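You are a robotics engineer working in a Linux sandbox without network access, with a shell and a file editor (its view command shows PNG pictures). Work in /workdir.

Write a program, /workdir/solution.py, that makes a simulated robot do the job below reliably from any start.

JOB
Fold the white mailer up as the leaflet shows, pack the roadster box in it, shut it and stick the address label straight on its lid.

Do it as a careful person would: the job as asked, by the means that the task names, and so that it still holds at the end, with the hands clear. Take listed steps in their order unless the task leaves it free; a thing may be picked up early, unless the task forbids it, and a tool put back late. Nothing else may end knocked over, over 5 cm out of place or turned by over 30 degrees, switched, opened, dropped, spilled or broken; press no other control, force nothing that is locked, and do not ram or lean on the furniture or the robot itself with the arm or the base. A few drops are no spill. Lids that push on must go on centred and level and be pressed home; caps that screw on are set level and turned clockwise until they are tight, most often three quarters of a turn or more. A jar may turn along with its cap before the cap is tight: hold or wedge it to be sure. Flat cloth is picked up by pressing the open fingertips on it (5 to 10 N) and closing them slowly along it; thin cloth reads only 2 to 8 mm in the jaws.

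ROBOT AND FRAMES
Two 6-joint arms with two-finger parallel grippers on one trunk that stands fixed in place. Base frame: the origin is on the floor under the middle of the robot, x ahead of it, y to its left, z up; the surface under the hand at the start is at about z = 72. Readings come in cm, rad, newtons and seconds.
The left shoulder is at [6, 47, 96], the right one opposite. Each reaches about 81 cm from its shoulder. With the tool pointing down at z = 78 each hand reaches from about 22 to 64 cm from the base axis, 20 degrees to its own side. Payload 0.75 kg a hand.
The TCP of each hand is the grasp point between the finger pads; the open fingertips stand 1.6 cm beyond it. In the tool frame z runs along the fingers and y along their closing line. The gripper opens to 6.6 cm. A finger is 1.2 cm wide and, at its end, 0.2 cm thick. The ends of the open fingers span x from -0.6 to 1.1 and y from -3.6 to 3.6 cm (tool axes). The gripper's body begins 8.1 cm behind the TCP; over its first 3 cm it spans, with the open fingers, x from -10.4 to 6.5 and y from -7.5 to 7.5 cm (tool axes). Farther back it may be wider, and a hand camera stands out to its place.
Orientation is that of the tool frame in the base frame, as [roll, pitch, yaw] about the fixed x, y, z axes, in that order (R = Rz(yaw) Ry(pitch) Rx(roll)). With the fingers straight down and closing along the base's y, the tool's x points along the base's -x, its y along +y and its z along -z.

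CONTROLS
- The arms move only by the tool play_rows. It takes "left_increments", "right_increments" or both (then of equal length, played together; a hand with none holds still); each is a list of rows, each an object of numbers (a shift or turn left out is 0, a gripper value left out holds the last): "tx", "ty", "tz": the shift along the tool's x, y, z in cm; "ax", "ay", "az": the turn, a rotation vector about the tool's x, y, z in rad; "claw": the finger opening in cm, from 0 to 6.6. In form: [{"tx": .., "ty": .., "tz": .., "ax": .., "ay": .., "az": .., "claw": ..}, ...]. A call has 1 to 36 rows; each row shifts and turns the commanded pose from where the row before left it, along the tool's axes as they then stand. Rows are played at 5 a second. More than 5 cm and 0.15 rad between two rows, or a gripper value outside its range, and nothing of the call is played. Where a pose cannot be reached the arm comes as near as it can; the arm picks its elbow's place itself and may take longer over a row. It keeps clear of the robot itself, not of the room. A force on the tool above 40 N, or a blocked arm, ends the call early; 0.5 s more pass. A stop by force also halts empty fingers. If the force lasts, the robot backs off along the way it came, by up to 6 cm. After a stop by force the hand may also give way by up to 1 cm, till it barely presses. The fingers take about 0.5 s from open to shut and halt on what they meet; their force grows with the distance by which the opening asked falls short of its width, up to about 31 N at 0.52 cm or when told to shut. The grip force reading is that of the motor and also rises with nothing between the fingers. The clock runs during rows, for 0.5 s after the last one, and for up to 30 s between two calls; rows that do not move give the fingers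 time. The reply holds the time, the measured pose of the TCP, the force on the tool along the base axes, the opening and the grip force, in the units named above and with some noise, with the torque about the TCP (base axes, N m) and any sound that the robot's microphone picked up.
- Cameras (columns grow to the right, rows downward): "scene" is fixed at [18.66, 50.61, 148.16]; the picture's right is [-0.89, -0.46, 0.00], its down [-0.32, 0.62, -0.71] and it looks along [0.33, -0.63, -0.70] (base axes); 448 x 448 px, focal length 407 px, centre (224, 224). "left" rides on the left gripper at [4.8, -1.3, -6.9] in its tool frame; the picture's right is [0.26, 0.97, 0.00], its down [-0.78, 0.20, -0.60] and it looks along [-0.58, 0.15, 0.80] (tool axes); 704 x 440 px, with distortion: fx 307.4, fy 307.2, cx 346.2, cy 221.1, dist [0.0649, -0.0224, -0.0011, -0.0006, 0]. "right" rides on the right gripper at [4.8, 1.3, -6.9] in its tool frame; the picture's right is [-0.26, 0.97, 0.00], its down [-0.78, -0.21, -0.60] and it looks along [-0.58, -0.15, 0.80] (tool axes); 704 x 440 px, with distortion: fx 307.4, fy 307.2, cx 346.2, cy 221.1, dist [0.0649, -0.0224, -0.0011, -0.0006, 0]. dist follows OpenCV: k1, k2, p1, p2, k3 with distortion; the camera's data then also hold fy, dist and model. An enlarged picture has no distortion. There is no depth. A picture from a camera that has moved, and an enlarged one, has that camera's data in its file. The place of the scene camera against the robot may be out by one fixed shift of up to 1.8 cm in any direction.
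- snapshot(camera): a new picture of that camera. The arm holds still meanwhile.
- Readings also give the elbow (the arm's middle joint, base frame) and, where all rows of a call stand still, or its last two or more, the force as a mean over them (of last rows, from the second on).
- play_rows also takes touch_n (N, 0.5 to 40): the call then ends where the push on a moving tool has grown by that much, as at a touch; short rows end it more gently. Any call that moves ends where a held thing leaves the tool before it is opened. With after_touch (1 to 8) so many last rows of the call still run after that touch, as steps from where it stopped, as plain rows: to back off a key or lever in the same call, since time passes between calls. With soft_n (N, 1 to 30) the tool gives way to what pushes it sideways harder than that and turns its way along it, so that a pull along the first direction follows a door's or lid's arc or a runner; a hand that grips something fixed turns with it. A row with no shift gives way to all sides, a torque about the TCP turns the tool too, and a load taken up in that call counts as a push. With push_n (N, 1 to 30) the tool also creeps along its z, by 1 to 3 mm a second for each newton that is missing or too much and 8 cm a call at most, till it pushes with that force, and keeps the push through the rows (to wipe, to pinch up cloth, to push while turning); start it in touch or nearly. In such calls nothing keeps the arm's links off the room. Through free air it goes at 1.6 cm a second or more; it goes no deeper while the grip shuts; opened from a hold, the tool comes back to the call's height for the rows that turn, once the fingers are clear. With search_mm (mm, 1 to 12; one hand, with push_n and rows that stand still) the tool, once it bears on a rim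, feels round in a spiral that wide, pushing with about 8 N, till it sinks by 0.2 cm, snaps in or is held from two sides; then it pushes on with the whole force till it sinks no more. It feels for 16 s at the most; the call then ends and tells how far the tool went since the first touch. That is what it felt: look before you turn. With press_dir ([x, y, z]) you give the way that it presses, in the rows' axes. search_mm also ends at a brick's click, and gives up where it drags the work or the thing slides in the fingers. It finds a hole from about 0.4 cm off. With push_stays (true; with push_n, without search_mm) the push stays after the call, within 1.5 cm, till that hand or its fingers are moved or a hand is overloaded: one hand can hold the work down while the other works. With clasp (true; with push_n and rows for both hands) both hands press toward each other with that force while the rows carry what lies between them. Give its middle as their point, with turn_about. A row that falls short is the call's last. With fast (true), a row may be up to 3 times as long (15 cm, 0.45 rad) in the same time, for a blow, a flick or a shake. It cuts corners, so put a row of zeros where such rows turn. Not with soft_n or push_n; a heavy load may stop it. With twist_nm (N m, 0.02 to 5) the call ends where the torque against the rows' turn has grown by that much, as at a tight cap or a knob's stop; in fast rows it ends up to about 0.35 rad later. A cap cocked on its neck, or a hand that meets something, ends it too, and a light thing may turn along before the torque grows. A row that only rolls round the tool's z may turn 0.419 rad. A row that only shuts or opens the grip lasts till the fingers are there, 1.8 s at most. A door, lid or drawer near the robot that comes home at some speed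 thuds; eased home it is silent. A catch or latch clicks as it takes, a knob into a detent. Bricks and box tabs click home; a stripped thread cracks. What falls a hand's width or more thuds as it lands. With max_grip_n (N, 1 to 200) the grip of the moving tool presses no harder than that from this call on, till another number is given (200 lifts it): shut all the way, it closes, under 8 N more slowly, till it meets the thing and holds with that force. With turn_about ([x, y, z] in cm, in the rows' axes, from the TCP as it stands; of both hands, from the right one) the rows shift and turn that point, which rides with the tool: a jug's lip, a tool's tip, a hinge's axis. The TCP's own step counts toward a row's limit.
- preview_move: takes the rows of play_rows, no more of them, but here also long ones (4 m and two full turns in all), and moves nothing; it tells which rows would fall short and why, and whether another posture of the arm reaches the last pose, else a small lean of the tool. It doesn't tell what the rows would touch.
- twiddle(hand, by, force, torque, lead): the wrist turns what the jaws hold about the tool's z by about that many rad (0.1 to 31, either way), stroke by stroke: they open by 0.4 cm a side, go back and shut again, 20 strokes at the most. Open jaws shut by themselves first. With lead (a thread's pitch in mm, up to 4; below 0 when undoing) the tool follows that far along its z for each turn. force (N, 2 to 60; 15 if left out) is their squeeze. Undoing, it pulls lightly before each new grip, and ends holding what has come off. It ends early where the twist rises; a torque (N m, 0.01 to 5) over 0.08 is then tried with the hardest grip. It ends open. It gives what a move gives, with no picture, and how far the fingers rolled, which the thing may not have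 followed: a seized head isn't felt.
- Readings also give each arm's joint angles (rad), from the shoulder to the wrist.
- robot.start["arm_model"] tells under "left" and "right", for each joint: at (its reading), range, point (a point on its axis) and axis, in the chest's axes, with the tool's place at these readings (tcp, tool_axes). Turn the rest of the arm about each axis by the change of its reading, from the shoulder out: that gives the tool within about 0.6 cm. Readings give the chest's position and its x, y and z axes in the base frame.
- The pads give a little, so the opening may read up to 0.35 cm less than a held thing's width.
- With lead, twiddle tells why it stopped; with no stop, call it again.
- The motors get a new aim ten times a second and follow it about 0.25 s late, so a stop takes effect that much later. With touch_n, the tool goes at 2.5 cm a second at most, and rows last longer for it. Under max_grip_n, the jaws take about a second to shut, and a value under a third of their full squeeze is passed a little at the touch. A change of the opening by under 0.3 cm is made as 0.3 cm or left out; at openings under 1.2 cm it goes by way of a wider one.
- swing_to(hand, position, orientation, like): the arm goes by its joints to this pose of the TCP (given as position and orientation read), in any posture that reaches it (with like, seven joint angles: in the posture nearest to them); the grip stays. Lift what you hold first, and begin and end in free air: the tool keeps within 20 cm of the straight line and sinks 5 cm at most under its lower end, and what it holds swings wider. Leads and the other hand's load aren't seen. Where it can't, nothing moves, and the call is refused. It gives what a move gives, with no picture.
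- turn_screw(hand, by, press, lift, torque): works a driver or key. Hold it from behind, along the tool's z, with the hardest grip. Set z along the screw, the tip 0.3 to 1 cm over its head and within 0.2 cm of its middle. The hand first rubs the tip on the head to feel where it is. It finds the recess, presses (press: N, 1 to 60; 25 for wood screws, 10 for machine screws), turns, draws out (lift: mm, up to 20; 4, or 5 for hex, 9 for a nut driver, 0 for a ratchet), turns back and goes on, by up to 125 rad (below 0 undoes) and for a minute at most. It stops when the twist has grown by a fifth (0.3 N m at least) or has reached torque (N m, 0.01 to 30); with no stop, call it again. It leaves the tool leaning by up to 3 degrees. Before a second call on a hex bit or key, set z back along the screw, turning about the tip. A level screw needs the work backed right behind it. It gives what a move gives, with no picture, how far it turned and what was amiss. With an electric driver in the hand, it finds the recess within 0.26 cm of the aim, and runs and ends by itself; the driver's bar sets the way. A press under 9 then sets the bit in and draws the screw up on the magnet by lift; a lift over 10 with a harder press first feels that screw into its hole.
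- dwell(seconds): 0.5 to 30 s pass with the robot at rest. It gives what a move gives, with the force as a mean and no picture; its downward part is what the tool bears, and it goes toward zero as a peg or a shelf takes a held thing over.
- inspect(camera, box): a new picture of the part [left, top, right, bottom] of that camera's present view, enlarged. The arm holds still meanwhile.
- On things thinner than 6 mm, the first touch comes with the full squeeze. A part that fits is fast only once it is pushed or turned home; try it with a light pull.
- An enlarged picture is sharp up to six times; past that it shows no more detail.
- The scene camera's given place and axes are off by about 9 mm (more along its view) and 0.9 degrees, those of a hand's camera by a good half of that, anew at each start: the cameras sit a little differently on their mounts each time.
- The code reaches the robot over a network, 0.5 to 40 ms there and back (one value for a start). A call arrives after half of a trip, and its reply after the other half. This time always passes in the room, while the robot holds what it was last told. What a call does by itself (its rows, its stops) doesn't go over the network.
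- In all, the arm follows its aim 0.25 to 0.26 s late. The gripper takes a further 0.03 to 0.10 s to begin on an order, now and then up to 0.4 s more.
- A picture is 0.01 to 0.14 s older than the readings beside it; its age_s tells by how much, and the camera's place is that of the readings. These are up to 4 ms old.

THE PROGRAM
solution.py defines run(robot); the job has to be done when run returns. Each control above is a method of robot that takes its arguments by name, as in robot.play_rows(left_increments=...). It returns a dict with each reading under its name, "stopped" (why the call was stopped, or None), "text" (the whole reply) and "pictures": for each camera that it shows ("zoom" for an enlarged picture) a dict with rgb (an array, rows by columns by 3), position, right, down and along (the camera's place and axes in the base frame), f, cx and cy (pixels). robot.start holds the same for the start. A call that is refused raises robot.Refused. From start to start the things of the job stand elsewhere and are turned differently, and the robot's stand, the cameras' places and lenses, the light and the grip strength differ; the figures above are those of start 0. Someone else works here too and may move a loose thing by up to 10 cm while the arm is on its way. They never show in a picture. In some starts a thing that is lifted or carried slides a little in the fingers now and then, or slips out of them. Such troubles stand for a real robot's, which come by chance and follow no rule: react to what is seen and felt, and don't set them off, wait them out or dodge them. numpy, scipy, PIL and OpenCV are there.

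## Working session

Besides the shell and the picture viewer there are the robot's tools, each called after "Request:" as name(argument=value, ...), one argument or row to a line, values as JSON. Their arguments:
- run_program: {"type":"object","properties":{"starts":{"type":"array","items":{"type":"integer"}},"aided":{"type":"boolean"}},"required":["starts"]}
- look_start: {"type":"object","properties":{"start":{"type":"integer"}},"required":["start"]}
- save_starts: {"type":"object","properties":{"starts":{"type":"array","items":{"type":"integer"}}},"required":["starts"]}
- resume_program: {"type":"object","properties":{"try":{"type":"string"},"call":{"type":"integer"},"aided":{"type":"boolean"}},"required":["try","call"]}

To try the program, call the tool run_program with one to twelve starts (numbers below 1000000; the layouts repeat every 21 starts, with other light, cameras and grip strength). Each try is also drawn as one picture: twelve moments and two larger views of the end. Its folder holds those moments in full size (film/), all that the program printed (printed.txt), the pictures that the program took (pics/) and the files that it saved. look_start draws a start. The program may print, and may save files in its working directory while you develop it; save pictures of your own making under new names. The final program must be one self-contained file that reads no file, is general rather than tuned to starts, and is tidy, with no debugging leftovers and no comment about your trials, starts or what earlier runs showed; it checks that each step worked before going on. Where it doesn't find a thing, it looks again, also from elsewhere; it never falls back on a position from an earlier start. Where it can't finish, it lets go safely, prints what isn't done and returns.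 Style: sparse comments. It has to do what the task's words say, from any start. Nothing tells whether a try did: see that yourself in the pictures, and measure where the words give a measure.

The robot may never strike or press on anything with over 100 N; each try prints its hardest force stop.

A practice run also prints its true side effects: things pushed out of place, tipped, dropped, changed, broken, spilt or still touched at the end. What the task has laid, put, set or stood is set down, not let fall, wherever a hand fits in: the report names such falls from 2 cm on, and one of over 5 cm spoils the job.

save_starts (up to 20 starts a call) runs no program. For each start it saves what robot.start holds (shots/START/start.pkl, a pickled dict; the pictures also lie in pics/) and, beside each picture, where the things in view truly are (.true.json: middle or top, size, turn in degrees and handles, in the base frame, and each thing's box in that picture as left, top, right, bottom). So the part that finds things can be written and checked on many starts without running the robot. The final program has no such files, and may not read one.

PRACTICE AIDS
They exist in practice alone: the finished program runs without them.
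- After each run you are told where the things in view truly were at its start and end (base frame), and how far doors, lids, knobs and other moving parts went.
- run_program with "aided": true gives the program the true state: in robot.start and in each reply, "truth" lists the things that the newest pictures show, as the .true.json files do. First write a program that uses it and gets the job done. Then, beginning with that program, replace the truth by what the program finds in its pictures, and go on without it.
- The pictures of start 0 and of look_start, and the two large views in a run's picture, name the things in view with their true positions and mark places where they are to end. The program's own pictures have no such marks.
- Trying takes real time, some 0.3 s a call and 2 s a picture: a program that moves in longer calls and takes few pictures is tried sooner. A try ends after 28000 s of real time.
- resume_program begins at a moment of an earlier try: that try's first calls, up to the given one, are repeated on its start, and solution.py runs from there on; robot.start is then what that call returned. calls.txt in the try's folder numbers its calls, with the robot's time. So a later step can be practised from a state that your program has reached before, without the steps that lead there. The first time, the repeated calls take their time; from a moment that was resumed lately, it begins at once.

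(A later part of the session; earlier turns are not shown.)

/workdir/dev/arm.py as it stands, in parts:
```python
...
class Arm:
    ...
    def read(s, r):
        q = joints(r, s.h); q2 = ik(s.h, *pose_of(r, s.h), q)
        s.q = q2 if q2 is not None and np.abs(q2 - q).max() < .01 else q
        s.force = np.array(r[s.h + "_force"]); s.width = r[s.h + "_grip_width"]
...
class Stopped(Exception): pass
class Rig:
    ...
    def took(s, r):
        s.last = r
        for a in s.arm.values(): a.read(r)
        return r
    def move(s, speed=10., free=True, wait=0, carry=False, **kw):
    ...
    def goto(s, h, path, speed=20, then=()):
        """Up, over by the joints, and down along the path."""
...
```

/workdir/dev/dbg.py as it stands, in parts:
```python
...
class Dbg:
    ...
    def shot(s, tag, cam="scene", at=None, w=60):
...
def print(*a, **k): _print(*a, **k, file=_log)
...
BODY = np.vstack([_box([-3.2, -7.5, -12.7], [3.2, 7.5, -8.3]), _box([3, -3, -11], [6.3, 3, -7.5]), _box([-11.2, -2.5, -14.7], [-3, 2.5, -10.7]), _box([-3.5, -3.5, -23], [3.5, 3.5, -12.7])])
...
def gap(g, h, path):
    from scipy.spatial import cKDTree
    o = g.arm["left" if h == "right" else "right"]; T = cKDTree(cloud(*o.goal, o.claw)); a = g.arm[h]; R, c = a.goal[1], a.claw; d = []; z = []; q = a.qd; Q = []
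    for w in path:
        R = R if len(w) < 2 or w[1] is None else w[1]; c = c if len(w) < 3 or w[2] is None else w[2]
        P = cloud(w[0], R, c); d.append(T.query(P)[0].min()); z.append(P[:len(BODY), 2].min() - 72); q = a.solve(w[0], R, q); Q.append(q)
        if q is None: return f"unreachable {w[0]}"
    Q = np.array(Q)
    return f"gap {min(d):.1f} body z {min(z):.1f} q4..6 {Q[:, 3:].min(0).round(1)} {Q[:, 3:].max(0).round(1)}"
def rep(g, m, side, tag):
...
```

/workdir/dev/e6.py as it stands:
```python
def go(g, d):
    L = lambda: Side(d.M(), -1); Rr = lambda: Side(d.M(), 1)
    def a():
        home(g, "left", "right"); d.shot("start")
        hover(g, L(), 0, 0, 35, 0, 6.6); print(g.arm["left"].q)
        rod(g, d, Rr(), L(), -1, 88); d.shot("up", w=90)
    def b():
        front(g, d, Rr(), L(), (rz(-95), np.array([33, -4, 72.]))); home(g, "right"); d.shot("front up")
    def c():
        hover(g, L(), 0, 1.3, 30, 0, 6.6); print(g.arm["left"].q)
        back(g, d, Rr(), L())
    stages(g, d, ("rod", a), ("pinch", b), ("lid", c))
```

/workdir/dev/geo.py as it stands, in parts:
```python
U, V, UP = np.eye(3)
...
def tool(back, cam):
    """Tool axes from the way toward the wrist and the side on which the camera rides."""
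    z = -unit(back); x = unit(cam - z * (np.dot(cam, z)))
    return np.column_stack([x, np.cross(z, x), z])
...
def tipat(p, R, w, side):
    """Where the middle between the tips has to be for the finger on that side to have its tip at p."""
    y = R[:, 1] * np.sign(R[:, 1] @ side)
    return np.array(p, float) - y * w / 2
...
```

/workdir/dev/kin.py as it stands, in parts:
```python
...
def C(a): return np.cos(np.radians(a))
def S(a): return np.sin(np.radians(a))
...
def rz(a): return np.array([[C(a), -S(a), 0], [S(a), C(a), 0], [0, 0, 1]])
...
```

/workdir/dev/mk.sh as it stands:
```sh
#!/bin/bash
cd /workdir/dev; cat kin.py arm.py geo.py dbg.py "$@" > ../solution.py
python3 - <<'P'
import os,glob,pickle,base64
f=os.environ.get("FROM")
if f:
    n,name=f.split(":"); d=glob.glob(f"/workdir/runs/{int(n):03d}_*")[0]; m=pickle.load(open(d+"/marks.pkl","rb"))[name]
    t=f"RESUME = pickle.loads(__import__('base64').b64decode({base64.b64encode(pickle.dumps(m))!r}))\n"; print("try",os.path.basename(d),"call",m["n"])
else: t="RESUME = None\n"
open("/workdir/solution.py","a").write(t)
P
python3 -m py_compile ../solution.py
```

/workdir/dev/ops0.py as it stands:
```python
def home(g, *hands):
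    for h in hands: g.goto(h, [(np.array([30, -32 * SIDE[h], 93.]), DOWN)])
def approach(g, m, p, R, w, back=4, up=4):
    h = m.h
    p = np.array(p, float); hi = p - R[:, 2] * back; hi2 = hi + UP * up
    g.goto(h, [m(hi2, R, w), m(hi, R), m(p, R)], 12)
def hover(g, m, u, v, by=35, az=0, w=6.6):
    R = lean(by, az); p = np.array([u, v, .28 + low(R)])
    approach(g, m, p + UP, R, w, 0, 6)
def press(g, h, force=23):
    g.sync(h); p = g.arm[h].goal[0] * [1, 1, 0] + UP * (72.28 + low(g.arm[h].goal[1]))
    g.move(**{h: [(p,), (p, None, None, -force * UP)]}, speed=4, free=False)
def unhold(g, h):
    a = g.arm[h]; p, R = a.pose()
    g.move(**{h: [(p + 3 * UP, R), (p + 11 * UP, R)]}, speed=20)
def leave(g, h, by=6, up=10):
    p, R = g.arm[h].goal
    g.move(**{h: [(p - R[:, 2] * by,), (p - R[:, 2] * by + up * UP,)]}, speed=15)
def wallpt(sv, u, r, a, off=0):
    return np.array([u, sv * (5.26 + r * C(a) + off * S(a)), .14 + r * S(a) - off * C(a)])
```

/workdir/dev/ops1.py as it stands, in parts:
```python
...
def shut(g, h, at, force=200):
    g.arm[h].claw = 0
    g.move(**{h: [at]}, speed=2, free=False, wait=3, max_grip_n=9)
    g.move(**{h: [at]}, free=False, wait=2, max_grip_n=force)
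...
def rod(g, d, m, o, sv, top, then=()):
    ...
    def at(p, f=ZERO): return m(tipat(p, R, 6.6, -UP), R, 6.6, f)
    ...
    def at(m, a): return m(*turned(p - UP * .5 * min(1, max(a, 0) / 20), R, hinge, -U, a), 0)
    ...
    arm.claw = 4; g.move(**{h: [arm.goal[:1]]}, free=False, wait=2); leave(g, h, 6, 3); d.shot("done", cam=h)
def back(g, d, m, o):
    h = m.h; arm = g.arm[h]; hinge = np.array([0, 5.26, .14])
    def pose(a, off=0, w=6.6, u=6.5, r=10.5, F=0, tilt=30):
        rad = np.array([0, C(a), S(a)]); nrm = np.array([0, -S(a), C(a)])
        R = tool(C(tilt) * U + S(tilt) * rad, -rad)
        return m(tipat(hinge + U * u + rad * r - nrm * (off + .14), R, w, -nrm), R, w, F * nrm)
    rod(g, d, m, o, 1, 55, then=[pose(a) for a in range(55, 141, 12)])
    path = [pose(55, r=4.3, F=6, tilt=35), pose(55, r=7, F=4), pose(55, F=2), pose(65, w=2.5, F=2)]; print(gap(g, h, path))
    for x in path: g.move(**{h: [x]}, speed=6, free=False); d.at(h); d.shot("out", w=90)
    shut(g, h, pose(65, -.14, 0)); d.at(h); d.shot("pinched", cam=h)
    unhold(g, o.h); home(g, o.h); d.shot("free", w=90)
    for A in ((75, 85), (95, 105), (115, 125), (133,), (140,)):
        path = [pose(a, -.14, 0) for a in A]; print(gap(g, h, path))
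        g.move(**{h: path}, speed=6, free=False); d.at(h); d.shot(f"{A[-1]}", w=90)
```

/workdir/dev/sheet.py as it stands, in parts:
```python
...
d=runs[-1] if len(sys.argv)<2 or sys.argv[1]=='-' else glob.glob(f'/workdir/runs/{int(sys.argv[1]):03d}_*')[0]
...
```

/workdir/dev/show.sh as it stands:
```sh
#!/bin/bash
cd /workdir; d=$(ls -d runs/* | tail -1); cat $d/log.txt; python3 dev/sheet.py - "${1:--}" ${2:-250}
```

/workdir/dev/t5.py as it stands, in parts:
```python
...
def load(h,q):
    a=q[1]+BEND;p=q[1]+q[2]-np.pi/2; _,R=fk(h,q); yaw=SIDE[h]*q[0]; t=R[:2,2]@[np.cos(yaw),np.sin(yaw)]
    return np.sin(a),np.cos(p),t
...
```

```bash
cd /workdir; ls v pics runs | head -120; cat runs/050*/log.txt; cat shots/8/*.true.json | head -c 5000
```

```text
pics:

runs:
002_start8
003_start8
004_start8
005_start8
006_start8
007_start8
008_start8
009_start8
010_start8
011_start8
012_start8
013_start8
014_start8
015_start8
016_start8
017_start8
018_start8
019_start8
020_start8
021_start8
022_start8
023_start8
024_start8
025_start8
026_start8
027_start8
028_start8
029_start8
030_start3
030_start8
031_start8
032_start8
033_start12
033_start5
033_start8
034_start8
035_start8
036_start8
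037_start8
038_start8
039_start8
040_start8
041_start8
042_start8
043_start8
044_start8
045_start8
046_start8
047_start8
048_start8
049_start8
050_start8

v:
a.png
b.png
scenes0.png
scenes1.png
== lid @43
[ 0.89  0.84  1.41  0.77  0.6  -1.25]
gap 1.8 body z 8.3 q4..6 [0.1 0.6 0.7] [0.1 0.6 0.7]
    land [13.64  7.02  0.21] [ 1.6 -2.8  0.9] 5.49
    holder l tip [0.   1.35 0.5 ] err [-0.06  0.08 -0.08] F [ 0.2  2.5 20. ] w 6.58
    push [13.22  7.08  0.31] [ 3.9 -1.8  0.6] 4.34
    load [13.19  7.06  0.32] [7.7 1.  0.8] 4.41
    lift [11.13  6.78  4.25] [ 1.2 -1.2 -2.9] 4.3
[0] pried: FW=81 LOW=1 RBE=21 RFE=5 RLW=1 ROW=1 RWT=1 M=[33.3, -3.8, 72.1] -94.0 t0
    low [10.95  9.55  0.54] [ 2.4 -4.3  2.1] 6.58
gap 3.6 body z 1.5 q4..6 [-1.4 -0.8  2.1] [-1.4 -0.8  2.2]
     r tip [6.43 8.6  5.61] err [ 0.79  0.48 -0.41] F [ 5.5 10.6 -7.5] w 6.61
[1] rod: BW=45 FW=81 LOW=1 RBE=32 RFE=5 RLW=1 ROW=1 RWT=1 M=[33.4, -3.7, 72.1] -94.0 t0
gap 3.8 body z 2.9 q4..6 [-1.7 -1.2  1.3] [-1.7 -1.1  1.5]
     r tip [6.89 4.89 5.41] err [ 0.2  -0.04 -0.07] F [ 4.3 -1.2 -0.3] w 6.61
[2] out: BW=55 FW=81 LFE=-1 LOW=1 RBE=22 RFE=5 RLW=1 ROW=1 RWT=1 M=[33.4, -3.7, 72.1] -94.0 t0
     r tip [6.84 5.96 7.24] err [ 0.12 -0.52 -0.44] F [-2.9  5.3 -9. ] w 6.61
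[3] out: BW=56 FW=81 LFE=-1 LOW=1 LID=1 RBE=22 RFE=5 RLW=1 ROW=1 RWT=1 M=[33.4, -3.7, 72.1] -94.0 t0
     r tip [ 6.76  8.4  10.47] err [ 0.01 -0.08 -0.08] F [-0.1 -0.4 -4.7] w 6.61
[4] out: BW=52 FW=81 LOW=1 LID=5 RBE=22 RFE=5 RLW=1 ROW=1 M=[33.4, -3.7, 72.1] -94.0 t0
     r tip [ 6.78  8.58 10.22] err [0.02 0.1  0.1 ] F [-3.1  6.7 -2.8] w 2.55
[5] out: BW=60 FW=81 LOW=1 LID=7 RBE=22 RFE=5 RLW=1 ROW=1 M=[33.3, -3.7, 72.1] -94.0 t0
     r tip [6.83 9.98 9.8 ] err [0.07 0.39 0.14] F [ 1.6 -3.1  2.6] w 0.21
[6] pinched: BW=59 FW=81 LOW=1 LID=7 RBE=22 RFE=5 RLW=1 ROW=1 M=[33.3, -3.7, 72.1] -94.0 t0
[7] free: BW=56 FW=81 LID=8 RBE=22 RFE=5 ROW=1 RWT=1 M=[33.1, -3.6, 72.2] -95.0 t1
gap 39.2 body z 7.9 q4..6 [-1.6 -1.   0.8] [-1.4 -0.9  1. ]
     r tip [ 6.67  6.73 10.83] err [-0.02  0.34  0.23] F [-2.1  4.3 -2.7] w 0.21
[8] 85: BW=70 FW=80 LID=13 RBE=22 RFE=5 ROW=1 RWT=1 M=[32.5, -3.6, 72.2] -95.0 t1
gap 38.4 body z 7.9 q4..6 [-1.2 -0.8  0.1] [-0.9 -0.8  0.4]
     r tip [ 6.5   3.64 10.8 ] err [-0.13  0.28  0.51] F [-1.5  4.  -0.6] w 0.21
[9] 105: BW=91 FW=80 LID=14 RBE=22 RFE=5 ROW=1 RWT=1 M=[32.5, -3.5, 72.1] -94.0 t0
gap 38.4 body z 5.6 q4..6 [-0.7 -1.  -0.6] [-0.4 -0.9 -0.3]
     r tip [6.51 0.56 9.66] err [-0.22  0.62  0.91] F [ 2.2  2.9 11.2] w 0.21
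[10] 125: BW=100 FW=80 LID=30 RBE=22 RFE=5 RLW=1 ROW=-1 RWT=1 M=[32.5, -3.4, 72.2] -94.0 t0
gap 38.8 body z 3.7 q4..6 [-0.2 -1.1 -0.8] [-0.2 -1.1 -0.8]
     r tip [ 6.52 -0.54  8.94] err [-0.29  0.65  1.12] F [ 1.2  2.6 11.6] w 0.24
[11] 133: BW=104 FW=80 LID=36 RBE=21 RFE=5 RLW=3 ROW=-3 RWT=3 M=[32.5, -3.3, 72.3] -94.0 t1
gap 39.5 body z 2.0 q4..6 [-0.1 -1.3 -0.9] [-0.1 -1.3 -0.9]
     r tip [ 6.57 -1.28  8.29] err [-0.32  0.79  1.4 ] F [ 1.7  2.  11.3] w 0.28
[12] 140: BW=108 FW=80 LID=40 RBE=21 RFE=5 RLW=4 ROW=-5 RWT=4 M=[32.5, -3.3, 72.3] -94.0 t1cat: 'shots/8/*.true.json': No such file or directory
```

View /workdir/start0/pics/000_scene.png

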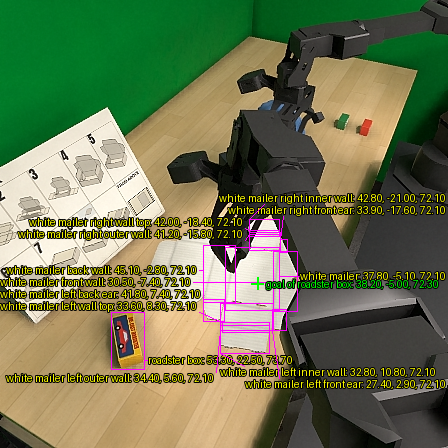

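```bash
cd /workdir/dev; python3 - <<'P'
s=open('ops1.py').read()
i=s.index('def back(')
s=s[:i]+'''def back(g, d, m, o):
    h = m.h; arm = g.arm[h]; hinge = np.array([0, 5.26, .14])
    rod(g, d, m, o, 1, 64); d.shot("left", w=70, at=m([8, 7, 3])[0])
def back2(g, d, m, o):
    h = m.h; arm = g.arm[h]; hinge = np.array([0, 5.26, .14])
    R = tool([.35, -.25, 1], -U); n = np.array([0, -S(28), C(28)]); p = np.array([12.3, 6.3, .55])
    g.goto(h, [m(p + 6 * n, R, 0)]); print(gap(g, h, [m(p, R, 0)]))
    g.move(**{h: [m(p + 2.5 * n), m(p), m(p, None, None, -4 * UP)]}, speed=5, free=False, wait=5); d.at(h); d.shot("press", w=70, at=m([8, 7, 3])[0])
    g.move(**{h: [m(p + 4 * n), m(p + 4 * n + [4, 0, 4])]}, speed=15); d.shot("flat", w=70, at=m([8, 7, 3])[0])
    def pose(a, lid=None, off=0, w=6.6, u=6.5, F=0, tilt=30, raised=0):
        lid = a if lid is None else lid
        rad = np.array([0, C(lid), S(lid)]); nrm = np.array([0, -S(lid), C(lid)])
        R = tool(C(tilt) * (C(raised) * U + S(raised) * nrm) + S(tilt) * rad, -rad)
        return m(tipat(hinge + U * u + 4.81 * np.array([0, C(a), S(a)]) + rad * 5.7 - nrm * (off + .14), R, w, -nrm), R, w, F * nrm)
    over = [(75, 75), (90, 90), (105, 105), (120, 120), (128, 118), (135, 110), (140, 100)]
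    path = [pose(30, off=2.2, u=13, raised=22), pose(30, off=2, u=7.5, raised=20), pose(38, u=6.5, raised=12, F=1), pose(50, F=2), pose(60, w=2.5, F=2)]
    g.goto(h, path[:1], then=path + [pose(*x) for x in over]); print(gap(g, h, path))
    for x in path[1:]: g.move(**{h: [x]}, speed=7, free=False); d.at(h); d.shot("out", w=90)
    shut(g, h, pose(62, None, -.14, 0)); d.at(h); d.shot("pinched", cam=h)
    unhold(g, o.h); home(g, o.h); d.shot("free", w=90)
    for A in (over[:3], over[3:4], over[4:5], over[5:6], over[6:]):
        path = [pose(*a, -.14, 0) for a in A]; print(gap(g, h, path))
        g.move(**{h: path}, speed=6, free=False); d.at(h); d.shot(f"{A[-1]}", w=90)
    g.took(g.robot.dwell(seconds=25))
    g.move(**{h: [pose(*a, -.14, 0) for a in ((125, 95), (105, 80), (82, 65))]}, speed=8, free=False); d.at(h); d.shot("back", w=90)
    arm.claw = 4; g.move(**{h: [arm.goal[:1]]}, free=False, wait=2); leave(g, h, 8, 3); home(g, h); d.shot("done", w=90)
'''
open('ops1.py','w').write(s)
s=open('e6.py').read()
s=s.replace('''("lid", c))''','''("lid", c), ("lid2", lambda: back2(g, d, Rr(), L())), ("ears", lambda: 0))''')
open('e6.py','w').write(s)
P
FROM=44:lid ./mk.sh ops0.py ops1.py e6.py; cat sheet.py
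```

```text
try 044_start8 call 43
import sys,glob
from PIL import Image
runs=sorted(glob.glob('/workdir/runs/*'))
d=runs[-1] if len(sys.argv)<2 or sys.argv[1]=='-' else glob.glob(f'/workdir/runs/{int(sys.argv[1]):03d}_*')[0]
fs=sorted(glob.glob(d+'/d[0-9]*.png'))
if len(sys.argv)>2 and sys.argv[2]!='-': fs=[fs[i] for i in eval('list('+sys.argv[2]+')') if i<len(fs)]
H=int(sys.argv[3]) if len(sys.argv)>3 else 300
ims=[Image.open(f) for f in fs]; ims=[i.resize((int(i.width*H/i.height),H),Image.LANCZOS) for i in ims]
x=y=0;pos=[]
for i in ims:
    if x+i.width>1500: x=0;y+=H
    pos.append((x,y));x+=i.width
W=Image.new('RGB',(max(p[0]+i.width for p,i in zip(pos,ims)),y+H))
for p,i in zip(pos,ims): W.paste(i,p)
W.save('/workdir/v/a.png'); print(d,W.size)
```

Request:
resume_program(
  try="044_start8",
  call=43,
  aided=true,
)

```text
start 8: the program ran to its end; ended at 193 s after 72 calls; force stops 0; side effects: none; picture: runs/051_start8/film.png
truly, at the start (base frame, cm): white mailer middle [37.9, -1.5, 72.1], turned -85.0 degrees; roadster box middle [53.6, 31.9, 73.7], turned 41.0 degrees; white mailer inside top [38.3, -1.5, 72.3], turned -85.0 degrees; address label middle [52.9, -34.6, 79.5], turned -79.0 degrees; white mailer left outer wall middle [36.9, 9.7, 72.1], turned to -0.0 degrees (shut 90.0, open 0.0); white mailer left wall top middle [36.6, 12.4, 72.1], turned to 0.0 degrees (shut 90.0, open 0.0); white mailer left front ear middle [29.4, 8.5, 72.1], turned to -0.0 degrees (shut 90.0, open 0.0); white mailer left inner wall middle [36.4, 15.1, 72.1], turned to 0.0 degrees (shut 90.0, open 0.0); white mailer left back ear middle [44.4, 9.9, 72.1], turned to 0.0 degrees (shut 90.0, open 0.0); white mailer right front ear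 middle [31.3, -12.9, 72.1], turned to -0.0 degrees (shut 90.0, open 0.0); white mailer front wall middle [30.3, -2.2, 72.1], turned to 0.0 degrees (shut 90.0, open 0.0); white mailer right outer wall middle [38.9, -12.7, 72.1], turned to -0.0 degrees (shut 90.0, open 0.0); white mailer right wall top middle [39.1, -15.4, 72.1], turned to 0.0 degrees (shut 90.0, open 0.0); white mailer right inner wall middle [39.4, -18.1, 72.1], turned to 0.0 degrees (shut 90.0, open 0.0); white mailer back wall middle [45.5, -0.8, 72.1], turned to -0.0 degrees (shut 90.0, open 0.0); white mailer left lid wing middle [52.2, 9.2, 72.1], turned to 0.0 degrees (shut 90.0, open 0.0)
truly, at the end (base frame, cm): white mailer middle [33.6, -3.1, 72.1], turned -87.0 degrees; roadster box middle [53.6, 31.9, 73.7], turned 41.0 degrees; white mailer inside top [34.0, -3.0, 72.3], turned -87.0 degrees; address label middle [52.9, -34.6, 79.5], turned -79.0 degrees; white mailer right inner wall middle [34.4, -19.7, 72.2], turned to -0.0 degrees (shut 90.0, open 0.0); white mailer right front ear middle [28.7, -14.0, 74.4], turned to 5.1 degrees (shut 90.0, open 0.0); white mailer right wall top middle [34.3, -17.0, 72.2], turned to 0.9 degrees (shut 90.0, open 0.0); white mailer right outer wall middle [34.2, -14.3, 72.2], turned to 0.3 degrees (shut 90.0, open 0.0); white mailer left inner wall middle [32.9, 13.6, 72.2], turned to -0.0 degrees (shut 90.0, open 0.0); white mailer right back ear middle [41.4, -13.4, 73.3], turned to 8.7 degrees (shut 90.0, open 0.0); white mailer left wall top middle [33.0, 10.9, 72.2], turned to -0.0 degrees (shut 90.0, open 0.0); white mailer left front ear middle [27.5, 7.4, 74.4], turned to -1.2 degrees (shut 90.0, open 0.0); label feeder middle [57.1,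 -33.7, 75.7], turned -79.0 degrees; white mailer right lid wing middle [48.6, -11.8, 75.8], turned to -0.7 degrees (shut 90.0, open 0.0); white mailer left outer wall middle [33.1, 8.2, 72.2], turned to 0.7 degrees (shut 90.0, open 0.0); white mailer left back ear middle [40.5, 8.0, 73.0], turned to 0.5 degrees (shut 90.0, open 0.0)
truly, parts that move: white mailer left outer wall turns from 90 (shut) to 0 (open) degrees: -0 at the start, -0 to 1.1 on the way, 0.7 at the end; white mailer left wall top turns from 90 (shut) to 0 (open) degrees: 0 at the start, 0 to 0 on the way, -0 at the end; white mailer left front ear turns from 90 (shut) to 0 (open) degrees: -0 at the start, -1.2 to -0 on the way, -1.2 at the end; white mailer left inner wall turns from 90 (shut) to 0 (open) degrees: 0 at the start, 0 to 0 on the way, -0 at the end; white mailer left back ear turns from 90 (shut) to 0 (open) degrees: 0 at the start, 0 to 0.5 on the way, 0.5 at the end; white mailer right front ear turns from 90 (shut) to 0 (open) degrees: -0 at the start, -0 to 5.1 on the way, 5.1 at the end; white mailer front wall turns from 90 (shut) to 0 (open) degrees: 0 at the start, 0 to 80.8 on the way, 80.6 at the end; white mailer right outer wall turns from 90 (shut) to 0 (open) degrees: -0 at the start, -0 to 1 on the way, 0.3 at the end
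```

```bash
cd /workdir; dev/show.sh - 250
```

```text
== lid @43
[ 0.89  0.84  1.41  0.77  0.6  -1.25]
gap 1.8 body z 8.3 q4..6 [0.1 0.6 0.7] [0.1 0.6 0.7]
    land [13.64  7.02  0.21] [ 1.6 -2.8  0.9] 5.49
    holder l tip [0.   1.35 0.5 ] err [-0.06  0.08 -0.08] F [ 0.2  2.5 20. ] w 6.58
    push [13.22  7.08  0.31] [ 3.9 -1.8  0.6] 4.34
    load [13.2   7.07  0.32] [7.7 1.  0.8] 4.41
    lift [11.05  6.65  4.25] [ 1.  -1.2 -3.1] 4.3
[0] pried: FW=81 LOW=1 RBE=20 RFE=5 RLW=1 ROW=1 RWT=1 M=[33.3, -3.8, 72.1] -94.0 t0
    low [10.9   9.51  0.56] [ 3.5 -3.   2.6] 6.58
gap 3.2 body z 1.5 q4..6 [ 1.8  0.8 -1. ] [ 1.8  0.8 -0.9]
     r tip [6.31 7.92 5.94] err [ 0.67  0.32 -0.41] F [ 5.6 10.  -6.6] w 6.61
[1] rod: BW=59 FW=81 LOW=1 RBE=29 RFE=5 RLW=1 ROW=1 RWT=1 M=[33.4, -3.7, 72.1] -94.0 t0
[2] left: BW=24 FW=81 LOW=1 LID=-1 RBE=21 RFE=5 RLW=1 ROW=1 RWT=1 M=[33.4, -3.7, 72.1] -94.0 t0
== lid2 @68
gap 5.9 body z 5.4 q4..6 [0.5 0.1 1.8] [0.5 0.1 1.8]
     r tip [12.21  6.37  0.61] err [-0.09  0.07  0.06] F [ 7.5 -6.  11.8] w 0.0
[3] press: BW=8 FW=81 LOW=1 LID=-1 RBE=-1 RFE=5 RLW=1 ROW=1 RWT=1 M=[33.4, -3.7, 72.1] -94.0 t0
[4] flat: BW=17 FW=81 LOW=1 LID=-1 RBE=9 RFE=5 RLW=1 ROW=1 RWT=1 M=[33.4, -3.7, 72.1] -94.0 t0
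gap 4.8 body z 3.4 q4..6 [-2.  -1.2  1.4] [-1.7 -1.1  2.2]
     r tip [ 8.26 15.43  5.85] err [ 1.89  1.55 -0.38] F [15.2 -1.9  2.5] w 6.61
[5] out: BW=16 FW=81 LFE=-1 LOW=1 LID=-3 RBE=9 RFE=5 RLW=-1 M=[33.8, -3.5, 72.1] -89.0 t0
     r tip [ 9.33 12.72  9.1 ] err [2.33 2.03 0.06] F [13.6 11.7 -1.9] w 6.61
[6] out: BW=31 FW=81 LFE=-1 LOW=1 LID=-2 RBE=9 RFE=5 RLW=9 M=[33.8, -3.3, 72.1] -87.0 t0
     r tip [ 7.88  8.14 10.4 ] err [-0.12 -0.17  0.17] F [-2.2  5.  -3.9] w 6.54
[7] out: BW=22 FW=81 LFE=-1 LOW=1 LID=-1 RBE=9 RFE=5 RLW=-1 RWT=1 M=[33.8, -3.3, 72.1] -87.0 t0
     r tip [7.93 8.13 9.79] err [-0.06 -0.14 -0.  ] F [-1.6  5.3 -4.3] w 2.45
[8] out: BW=22 FW=81 LFE=-1 LOW=1 LID=-1 RBE=9 RFE=5 RLW=-1 RWT=1 M=[33.8, -3.3, 72.1] -87.0 t0
     r tip [8.16 9.29 9.3 ] err [ 0.09  0.39 -0.12] F [ 1.  -4.9  2. ] w 0.0
[9] pinched: BW=22 FW=81 LFE=-1 LOW=1 LID=-1 RBE=9 RFE=5 RLW=-1 RWT=1 M=[33.8, -3.3, 72.1] -87.0 t0
[10] free: BW=22 FW=81 LID=-1 RBE=9 RFE=5 RLW=-1 RWT=1 M=[33.6, -3.1, 72.1] -87.0 t0
gap 38.4 body z 7.9 q4..6 [-1.6 -1.   0.1] [-1.  -0.8  1.1]
     r tip [ 7.34  1.45 10.31] err [-0.01 -0.05  0.02] F [-1.7  4.4 -4.1] w 0.0
[11] (105, 105): BW=22 FW=81 LFE=-1 LID=-1 RBE=9 RFE=5 RLW=-1 RWT=1 M=[33.6, -3.1, 72.1] -87.0 t0
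gap 38.4 body z 6.3 q4..6 [-0.6 -0.9 -0.4] [-0.6 -0.9 -0.4]
     r tip [ 6.97 -1.    9.22] err [-0.07  0.02 -0.02] F [-2.2  1.8  1.9] w 0.0
[12] (120, 120): BW=22 FW=81 LOW=1 LID=-1 RBE=9 RFE=5 RLW=-1 RWT=1 M=[33.6, -3.1, 72.1] -87.0 t0
gap 38.4 body z 6.0 q4..6 [-0.6 -0.9 -0.4] [-0.6 -0.9 -0.4]
     r tip [ 7.1  -1.38  8.84] err [ 0.1   0.02 -0.13] F [-1.2  1.7  1.2] w 0.0
[13] (128, 118): BW=22 FW=81 LOW=1 LID=-1 RBE=9 RFE=5 RLW=-1 RWT=1 M=[33.6, -3.1, 72.1] -87.0 t0
gap 38.5 body z 6.3 q4..6 [-0.7 -0.9 -0.2] [-0.7 -0.9 -0.2]
     r tip [ 6.99 -1.02  8.91] err [-0.04  0.09  0.02] F [ 0.9 -1.6 -4. ] w 0.0
[14] (135, 110): BW=22 FW=81 LFE=-1 LOW=1 LID=-1 RBE=9 RFE=5 RLW=-1 RWT=1 M=[33.6, -3.1, 72.1] -87.0 t0
gap 38.5 body z 6.6 q4..6 [-1.  -0.8  0.2] [-1.  -0.8  0.2]
     r tip [ 7.12 -0.28  8.75] err [ 0.01  0.16 -0.1 ] F [ 1.9 -5.2  3. ] w 0.0
[15] (140, 100): BW=22 FW=81 LFE=-1 LOW=1 LID=-1 RBE=9 RFE=5 RLW=-1 RWT=1 M=[33.6, -3.1, 72.1] -87.0 t0
     r tip [ 8.01  7.27 10.16] err [-0.04  0.01  0.09] F [ 2.3 -4.6  1.8] w 0.0
[16] back: BW=22 FW=81 LID=-1 RBE=9 RFE=5 RLW=-1 RWT=1 M=[33.6, -3.1, 72.1] -87.0 t0
[17] done: LFE=-1 LOW=1 RBE=9 RFE=5 RLW=-1 RWT=1 M=[33.6, -3.1, 72.1] -87.0 t0
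== ears @115
/workdir/runs/051_start8 (1500, 1000)
```

```bash
cd /workdir; ls runs | tail -2; python3 dev/sheet.py 51 "[2,3,4,5,6,7]" 330
```

```text
050_start8
051_start8
/workdir/runs/051_start8 (1320, 660)
```

View /workdir/v/a.png

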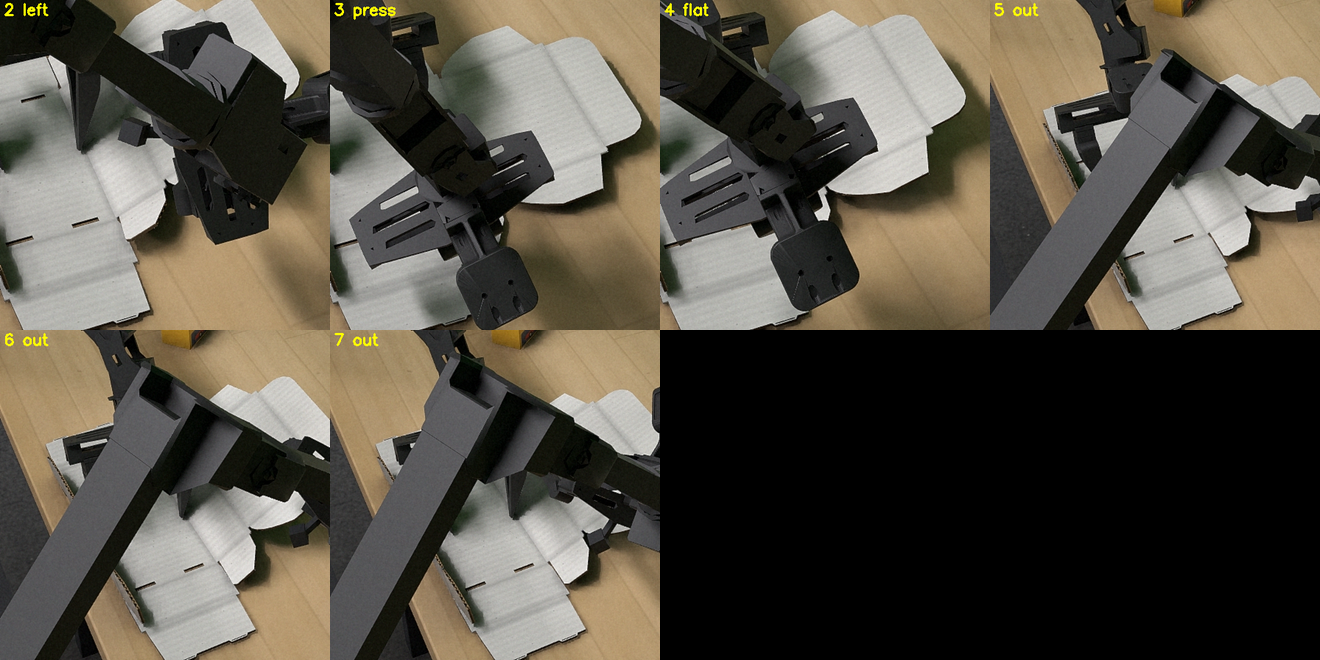

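```bash
cd /workdir/dev; python3 - <<'P'
s=open('ops1.py').read()
s=s.replace("path = [pose(30, off=2.2, u=13, raised=22), pose(30, off=2, u=7.5, raised=20), pose(38, u=6.5, raised=12, F=1), pose(50, F=2), pose(60, w=2.5, F=2)]",
"path = [pose(15, off=1.6, u=13.5, raised=33), pose(15, off=1.6, u=10, raised=33), pose(20, off=.5, u=7.5, raised=28), pose(35, u=6.5, raised=14, F=1), pose(50, F=2), pose(60, w=2.5, F=2)]")
s=s.replace('''for x in path[1:]: g.move(**{h: [x]}, speed=7, free=False); d.at(h); d.shot("out", w=90)''','''for x in path[1:]: g.move(**{h: [x]}, speed=7, free=False); d.at(h)
    d.shot("out", w=90)''')
s=s.replace('''d.shot("pinched", cam=h)
    unhold(g, o.h); home(g, o.h); d.shot("free", w=90)''','''d.shot("pinched", cam=h)
    if arm.width < .08: raise Stopped("missed")
    unhold(g, o.h); home(g, o.h); d.shot("free", w=90)''')
open('ops1.py','w').write(s)
P
FROM=51:lid2 ./mk.sh ops0.py ops1.py e6.py
```

```text
try 051_start8 call 68
```

Request:
resume_program(
  try="051_start8",
  call=68,
  aided=true,
)

```text
start 8: the program ran to its end; ended at 194 s after 45 calls; force stops 0; side effects: none; picture: runs/052_start8/film.png
truly, at the start (base frame, cm): white mailer middle [37.9, -1.5, 72.1], turned -85.0 degrees; roadster box middle [53.6, 31.9, 73.7], turned 41.0 degrees; white mailer inside top [38.3, -1.5, 72.3], turned -85.0 degrees; address label middle [52.9, -34.6, 79.5], turned -79.0 degrees; white mailer left outer wall middle [36.9, 9.7, 72.1], turned to -0.0 degrees (shut 90.0, open 0.0); white mailer left wall top middle [36.6, 12.4, 72.1], turned to 0.0 degrees (shut 90.0, open 0.0); white mailer left front ear middle [29.4, 8.5, 72.1], turned to -0.0 degrees (shut 90.0, open 0.0); white mailer left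 inner wall middle [36.4, 15.1, 72.1], turned to 0.0 degrees (shut 90.0, open 0.0); white mailer left back ear middle [44.4, 9.9, 72.1], turned to 0.0 degrees (shut 90.0, open 0.0); white mailer right front ear middle [31.3, -12.9, 72.1], turned to -0.0 degrees (shut 90.0, open 0.0); white mailer front wall middle [30.3, -2.2, 72.1], turned to 0.0 degrees (shut 90.0, open 0.0); white mailer right outer wall middle [38.9, -12.7, 72.1], turned to -0.0 degrees (shut 90.0, open 0.0); white mailer right wall top middle [39.1, -15.4, 72.1], turned to 0.0 degrees (shut 90.0, open 0.0); white mailer right inner wall middle [39.4, -18.1, 72.1], turned to 0.0 degrees (shut 90.0, open 0.0); white mailer back wall middle [45.5, -0.8, 72.1], turned to -0.0 degrees (shut 90.0, open 0.0); white mailer left lid wing middle [52.2, 9.2, 72.1], turned to 0.0 degrees (shut 90.0, open 0.0)
truly, at the end (base frame, cm): white mailer middle [32.0, -3.8, 72.1], turned -96.0 degrees; roadster box middle [53.6, 31.9, 73.7], turned 41.0 degrees; white mailer inside top [32.4, -3.8, 72.3], turned -96.0 degrees; address label middle [52.9, -34.6, 79.5], turned -79.0 degrees; white mailer right inner wall middle [30.2, -20.4, 72.2], turned to -0.0 degrees (shut 90.0, open 0.0); white mailer right lid wing middle [41.9, -14.3, 80.4], turned to 1.0 degrees (shut 90.0, open 0.0); white mailer right wall top middle [30.5, -17.7, 72.2], turned to 1.0 degrees (shut 90.0, open 0.0); white mailer right back ear middle [37.1, -15.1, 74.2], turned to 8.7 degrees (shut 90.0, open 0.0); white mailer right front ear middle [25.4, -13.9, 74.4], turned to 5.2 degrees (shut 90.0, open 0.0); white mailer right outer wall middle [30.8, -15.0, 72.2], turned to 0.2 degrees (shut 90.0, open 0.0); white mailer left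 inner wall middle [33.7, 12.8, 72.2], turned to -0.0 degrees (shut 90.0, open 0.0); white mailer left wall top middle [33.4, 10.1, 72.2], turned to -0.0 degrees (shut 90.0, open 0.0); white mailer left front ear middle [27.4, 7.5, 74.4], turned to -1.1 degrees (shut 90.0, open 0.0); white mailer tuck flap middle [46.7, -5.4, 86.2], turned to -0.0 degrees (shut 90.0, open 0.0); label feeder middle [57.1, -33.7, 75.7], turned -79.0 degrees; white mailer lid middle [42.8, -4.9, 80.3], turned to 3.5 degrees (shut 90.0, open 0.0)
truly, parts that move: white mailer left outer wall turns from 90 (shut) to 0 (open) degrees: -0 at the start, -0 to 0.6 on the way, 0.4 at the end; white mailer left wall top turns from 90 (shut) to 0 (open) degrees: 0 at the start, 0 to 0 on the way, -0 at the end; white mailer left front ear turns from 90 (shut) to 0 (open) degrees: -0 at the start, -1.2 to -0 on the way, -1.1 at the end; white mailer left inner wall turns from 90 (shut) to 0 (open) degrees: 0 at the start, 0 to 0 on the way, -0 at the end; white mailer left back ear turns from 90 (shut) to 0 (open) degrees: 0 at the start, 0 to 0.5 on the way, 0.5 at the end; white mailer right front ear turns from 90 (shut) to 0 (open) degrees: -0 at the start, -0 to 5.2 on the way, 5.2 at the end; white mailer front wall turns from 90 (shut) to 0 (open) degrees: 0 at the start, 0 to 80.8 on the way, 80.4 at the end; white mailer right outer wall turns from 90 (shut) to 0 (open) degrees: -0 at the start, -0.2 to 1 on the way, 0.2 at the end
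```

```bash
cd /workdir; dev/show.sh - 250
```

```text
== lid2 @68
gap 5.9 body z 5.4 q4..6 [0.5 0.1 1.8] [0.5 0.1 1.8]
     r tip [12.17  6.43  0.67] err [-0.13  0.13  0.12] F [ 6.5 -6.5 12.8] w 0.0
[0] press: BW=6 FW=81 LOW=1 LID=-1 RBE=-1 RFE=5 RLW=1 ROW=1 RWT=1 M=[33.4, -3.7, 72.1] -94.0 t0
[1] flat: BW=16 FW=81 LOW=1 LID=-1 RBE=9 RFE=5 RLW=1 ROW=1 RWT=1 M=[33.4, -3.7, 72.1] -94.0 t0
gap 4.8 body z 2.5 q4..6 [-2.1 -1.2  1.4] [-1.7 -1.1  2.6]
     r tip [ 8.25 15.37  3.82] err [ 0.05  0.22 -0.03] F [ 3.2 -6.2  2.7] w 6.54
     r tip [ 6.08 14.46  5.79] err [ 0.13  0.1  -0.08] F [-1.9  5.8 -3.4] w 6.54
     r tip [ 5.79 12.13  8.65] err [ 0.09  0.02 -0.02] F [-1.6  7.5 -4.2] w 6.58
     r tip [ 6.5   9.48 10.33] err [ 0.   -0.12  0.11] F [-3.6  6.7 -5.2] w 6.58
     r tip [6.57 9.6  9.87] err [0.07 0.05 0.08] F [-2.5  6.8 -4.1] w 2.48
[2] out: BW=56 FW=81 LFE=-1 LOW=1 LID=6 RBE=9 RFE=5 RLW=1 ROW=1 M=[33.4, -3.7, 72.1] -94.0 t0
     r tip [ 6.59 10.66  9.35] err [ 0.09  0.47 -0.07] F [ 1.7 -1.4  1.4] w 0.24
[3] pinched: BW=55 FW=81 LFE=-1 LOW=1 LID=7 RBE=9 RFE=5 RLW=1 ROW=1 M=[33.4, -3.7, 72.1] -94.0 t0
[4] free: BW=51 FW=81 LID=9 RBE=9 RFE=5 RLW=1 ROW=1 RWT=1 M=[33.1, -3.5, 72.2] -94.0 t1
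gap 38.4 body z 7.9 q4..6 [-1.6 -1.   0.1] [-1.  -0.8  1.1]
     r tip [ 6.57  2.96 10.77] err [-0.11  0.11  0.48] F [-0.5  3.6 -2.6] w 0.28
[5] (105, 105): BW=88 FW=80 LID=14 RBE=9 RFE=5 RLW=1 ROW=1 RWT=1 M=[31.9, -3.5, 72.1] -93.0 t0
gap 38.4 body z 6.3 q4..6 [-0.6 -0.9 -0.4] [-0.6 -0.9 -0.4]
     r tip [6.29 1.39 9.98] err [-0.33 -0.01  0.74] F [-0.3 -0.3  8.6] w 0.24
[6] (120, 120): BW=104 FW=80 LID=16 RBE=9 RFE=5 RLW=1 RWT=1 M=[32.2, -3.3, 72.1] -93.0 t0
gap 38.4 body z 6.0 q4..6 [-0.6 -0.9 -0.4] [-0.6 -0.9 -0.4]
     r tip [6.49 0.71 9.77] err [-0.34 -0.01  0.8 ] F [ 3.7 -2.9 12.3] w 0.24
[7] (128, 118): BW=106 FW=80 LID=16 RBE=8 RFE=5 RLW=1 RWT=1 M=[32.2, -3.2, 72.2] -93.0 t0
gap 38.5 body z 6.3 q4..6 [-0.7 -0.9 -0.2] [-0.7 -0.9 -0.2]
     r tip [ 6.52  1.49 10.13] err [-0.41  0.47  1.23] F [ 3.6 -1.3  4.6] w 0.24
[8] (135, 110): BW=105 FW=80 LID=10 RBE=8 RFE=5 RLW=1 RWT=1 M=[32.2, -3.1, 72.1] -93.0 t0
gap 38.5 body z 6.6 q4..6 [-1.  -0.8  0.2] [-1.  -0.8  0.2]
     r tip [ 6.58  2.46 10.44] err [-0.46  0.76  1.59] F [ 6.6 -3.9 17.1] w 0.32
[9] (140, 100): BW=102 FW=80 LID=6 RBE=9 RFE=5 RLW=1 RWT=1 M=[32.2, -3.1, 72.1] -93.0 t0
     r tip [ 7.26  9.45 10.12] err [ 0.08 -0.    0.05] F [ 2.3 -5.5  1.2] w 0.24
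[10] back: BW=60 FW=80 LID=4 RBE=9 RFE=5 RLW=1 RWT=1 M=[32.1, -3.6, 72.3] -94.0 t2
[11] done: LFE=-1 LID=4 RBE=9 RFE=5 RLW=1 RWT=1 M=[32.0, -3.8, 72.1] -96.0 t0
== ears @113
/workdir/runs/052_start8 (1500, 750)
```

```bash
cd /workdir/dev; python3 - <<'P'
s=open('ops1.py').read()
s=s.replace("hinge + U * u + 4.81 * np.array([0, C(a), S(a)])","hinge + U * u - V * drift + 4.81 * np.array([0, C(a), S(a)])")
s=s.replace("def pose(a, lid=None, off=0,","def pose(a, lid=None, drift=0, off=0,")
s=s.replace("over = [(75, 75), (90, 90), (105, 105), (120, 120), (128, 118), (135, 110), (140, 100)]","over = [(75, 75, .4), (90, 90, 1.1), (105, 105, 2), (115, 110, 2.7), (125, 110, 3.2), (135, 105, 3.6), (140, 100, 3.8)]")
s=s.replace("pose(62, None, -.14, 0)","pose(62, None, 0, -.14, 0)")
s=s.replace("for a in ((125, 95), (105, 80), (82, 65))","for a in ((125, 95, 3), (105, 80, 1.5), (82, 65, 0))")
s=s.replace('''leave(g, h, 8, 3); home(g, h); d.shot("done", w=90)''','''leave(g, h, 8, 3); d.shot("done", cam=h); home(g, h); d.shot("done", w=90)''')
open('ops1.py','w').write(s)
P
FROM=51:lid2 ./mk.sh ops0.py ops1.py e6.py
```

```text
try 051_start8 call 68
```

Request:
resume_program(
  try="051_start8",
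  call=68,
  aided=true,
)

```text
start 8: the program ran to its end; ended at 136 s after 15 calls; force stops 1, the hardest at 40 N; side effects: parcel is still touched; parcel label feed is still touched; picture: runs/053_start8/film.png
truly, at the start (base frame, cm): white mailer middle [37.9, -1.5, 72.1], turned -85.0 degrees; roadster box middle [53.6, 31.9, 73.7], turned 41.0 degrees; white mailer inside top [38.3, -1.5, 72.3], turned -85.0 degrees; address label middle [52.9, -34.6, 79.5], turned -79.0 degrees; white mailer left outer wall middle [36.9, 9.7, 72.1], turned to -0.0 degrees (shut 90.0, open 0.0); white mailer left wall top middle [36.6, 12.4, 72.1], turned to 0.0 degrees (shut 90.0, open 0.0); white mailer left front ear middle [29.4, 8.5, 72.1], turned to -0.0 degrees (shut 90.0, open 0.0); white mailer left inner wall middle [36.4, 15.1, 72.1], turned to 0.0 degrees (shut 90.0, open 0.0); white mailer left back ear middle [44.4, 9.9, 72.1], turned to 0.0 degrees (shut 90.0, open 0.0); white mailer right front ear middle [31.3, -12.9, 72.1], turned to -0.0 degrees (shut 90.0, open 0.0); white mailer front wall middle [30.3, -2.2, 72.1], turned to 0.0 degrees (shut 90.0, open 0.0); white mailer right outer wall middle [38.9, -12.7, 72.1], turned to -0.0 degrees (shut 90.0, open 0.0); white mailer right wall top middle [39.1, -15.4, 72.1], turned to 0.0 degrees (shut 90.0, open 0.0); white mailer right inner wall middle [39.4, -18.1, 72.1], turned to 0.0 degrees (shut 90.0, open 0.0); white mailer back wall middle [45.5, -0.8, 72.1], turned to -0.0 degrees (shut 90.0, open 0.0); white mailer left lid wing middle [52.2, 9.2, 72.1], turned to 0.0 degrees (shut 90.0, open 0.0)
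truly, at the end (base frame, cm): white mailer middle [33.4, -3.7, 72.1], turned -94.0 degrees; roadster box middle [53.6, 31.9, 73.7], turned 41.0 degrees; white mailer inside top [33.8, -3.7, 72.3], turned -94.0 degrees; address label middle [52.9, -34.6, 79.5], turned -79.0 degrees; white mailer right lid wing middle [47.6, -14.1, 75.0], turned to 0.8 degrees (shut 90.0, open 0.0); white mailer back wall middle [41.0, -4.2, 72.8], turned to 16.5 degrees (shut 90.0, open 0.0); white mailer front wall middle [27.8, -3.3, 74.5], turned to 80.7 degrees (shut 90.0, open 0.0); white mailer left outer wall middle [34.2, 7.5, 72.2], turned to 0.6 degrees (shut 90.0, open 0.0); white mailer left back ear middle [41.6, 6.5, 72.8], turned to 0.5 degrees (shut 90.0, open 0.0); white mailer right outer wall middle [32.6, -14.9, 72.2], turned to 0.7 degrees (shut 90.0, open 0.0); white mailer right back ear middle [40.0, -14.9, 73.1], turned to 8.6 degrees (shut 90.0, open 0.0); white mailer left front ear middle [28.5, 7.4, 74.4], turned to -1.2 degrees (shut 90.0, open 0.0); white mailer right front ear middle [27.3, -14.1, 74.4], turned to 5.1 degrees (shut 90.0, open 0.0); white mailer tuck flap middle [55.0, -5.2, 76.8], turned to -0.0 degrees (shut 90.0, open 0.0); white mailer lid middle [48.1, -4.7, 74.9], turned to -0.7 degrees (shut 90.0, open 0.0); white mailer left wall top middle [34.4, 10.2, 72.2], turned to -0.0 degrees (shut 90.0, open 0.0)
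truly, parts that move: white mailer left outer wall turns from 90 (shut) to 0 (open) degrees: -0 at the start, -0 to 0.6 on the way, 0.6 at the end; white mailer left wall top turns from 90 (shut) to 0 (open) degrees: 0 at the start, 0 to 0 on the way, -0 at the end; white mailer left front ear turns from 90 (shut) to 0 (open) degrees: -0 at the start, -1.2 to -0 on the way, -1.2 at the end; white mailer left inner wall turns from 90 (shut) to 0 (open) degrees: 0 at the start, 0 to 0 on the way, 0 at the end; white mailer left back ear turns from 90 (shut) to 0 (open) degrees: 0 at the start, 0 to 0.5 on the way, 0.5 at the end; white mailer right front ear turns from 90 (shut) to 0 (open) degrees: -0 at the start, -0 to 5.1 on the way, 5.1 at the end; white mailer front wall turns from 90 (shut) to 0 (open) degrees: 0 at the start, 0 to 80.7 on the way, 80.7 at the end; white mailer right outer wall turns from 90 (shut) to 0 (open) degrees: -0 at the start, -0 to 0.8 on the way, 0.7 at the end
```

```bash
cd /workdir; dev/show.sh "[5,6,7,8,9,10,11,12]" 280
```

```text
== lid2 @68
gap 5.9 body z 5.4 q4..6 [0.5 0.1 1.8] [0.5 0.1 1.8]
     r tip [12.17  6.39  0.69] err [-0.13  0.09  0.14] F [ 6.2 -7.  11.2] w 0.0
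[0] press: BW=7 FW=81 LOW=1 LID=-1 RBE=-1 RFE=5 RLW=1 ROW=1 RWT=1 M=[33.4, -3.7, 72.1] -94.0 t0
[1] flat: BW=16 FW=81 LOW=1 LID=-1 RBE=9 RFE=5 RLW=1 ROW=1 RWT=1 M=[33.4, -3.7, 72.1] -94.0 t0
STOPPED stopped (right hand): the force on the tool passed its limit at 40 N (the readings are from after the stop); the commanded pose is now the measured one
     l tip [0.01 1.3  0.51] err [-0.18  0.12 -0.07] F [-2.5 -1.7  7.1] w 6.58
     r tip [10.94 16.18  7.5 ] err [ -0.76   1.03 -13.87] F [-2.   1.2  1.8] w 6.54
[2] stop: BW=16 FW=81 LFE=-1 LOW=1 LID=-1 RBE=9 RFE=5 RLW=1 ROW=1 RWT=1 M=[33.4, -3.7, 72.1] -94.0 t0
[3] stop: BW=16 FW=81 LFE=-1 LOW=1 LID=-1 RBE=9 RFE=5 RLW=1 ROW=1 RWT=1 M=[33.4, -3.7, 72.1] -94.0 t0
[4] stop: BW=16 FW=81 LFE=-1 LOW=1 LID=-1 RBE=9 RFE=5 RLW=1 ROW=1 M=[33.4, -3.7, 72.1] -94.0 t0Traceback (most recent call last):
  File "/workdir/dev/sheet.py", line 13, in <module>
    W=Image.new('RGB',(max(p[0]+i.width for p,i in zip(pos,ims)),y+H))
                       ~~~^^^^^^^^^^^^^^^^^^^^^^^^^^^^^^^^^^^^^^
ValueError: max() iterable argument is empty
```

```bash
cd /workdir/dev; python3 - <<'P'
s=open('ops1.py').read()
s=s.replace("+ S(tilt) * rad, -rad)\n        return m(tipat(hinge + U * u - V","+ S(tilt) * rad, rad)\n        return m(tipat(hinge + U * u - V")
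open('ops1.py','w').write(s)
s=open('dbg.py').read()
s=s.replace("d = []; z = []; q = a.qd; Q = []","d = []; z = []; q = a.qd; Q = []; ob = []")
s=s.replace("z.append(P[:len(BODY), 2].min() - 72);","z.append(P[:len(BODY), 2].min() - 72); ob.append(np.linalg.norm(np.maximum(np.abs((P - [57.1, -33.7, 75.7]) @ rz(-79)) - [5.5, 6, 3.7], 0), axis=1).min());")
s=s.replace("body z {min(z):.1f} q4","body z {min(z):.1f} feeder {min(ob):.1f} q4")
open('dbg.py','w').write(s)
P
FROM=51:lid2 ./mk.sh ops0.py ops1.py e6.py; python3 - <<'P'
import json,glob
f=glob.glob('/workdir/shots/8/**/*scene*.true.json',recursive=True); print(f)
for t in json.load(open(f[0])):
    if 'mailer' not in t['name'] or t['name']=='white mailer': print(t)
P
```

```text
try 051_start8 call 68
['/workdir/shots/8/pics/000_scene.true.json']Traceback (most recent call last):
  File "<stdin>", line 4, in <module>
TypeError: string indices must be integers, not 'str'
```

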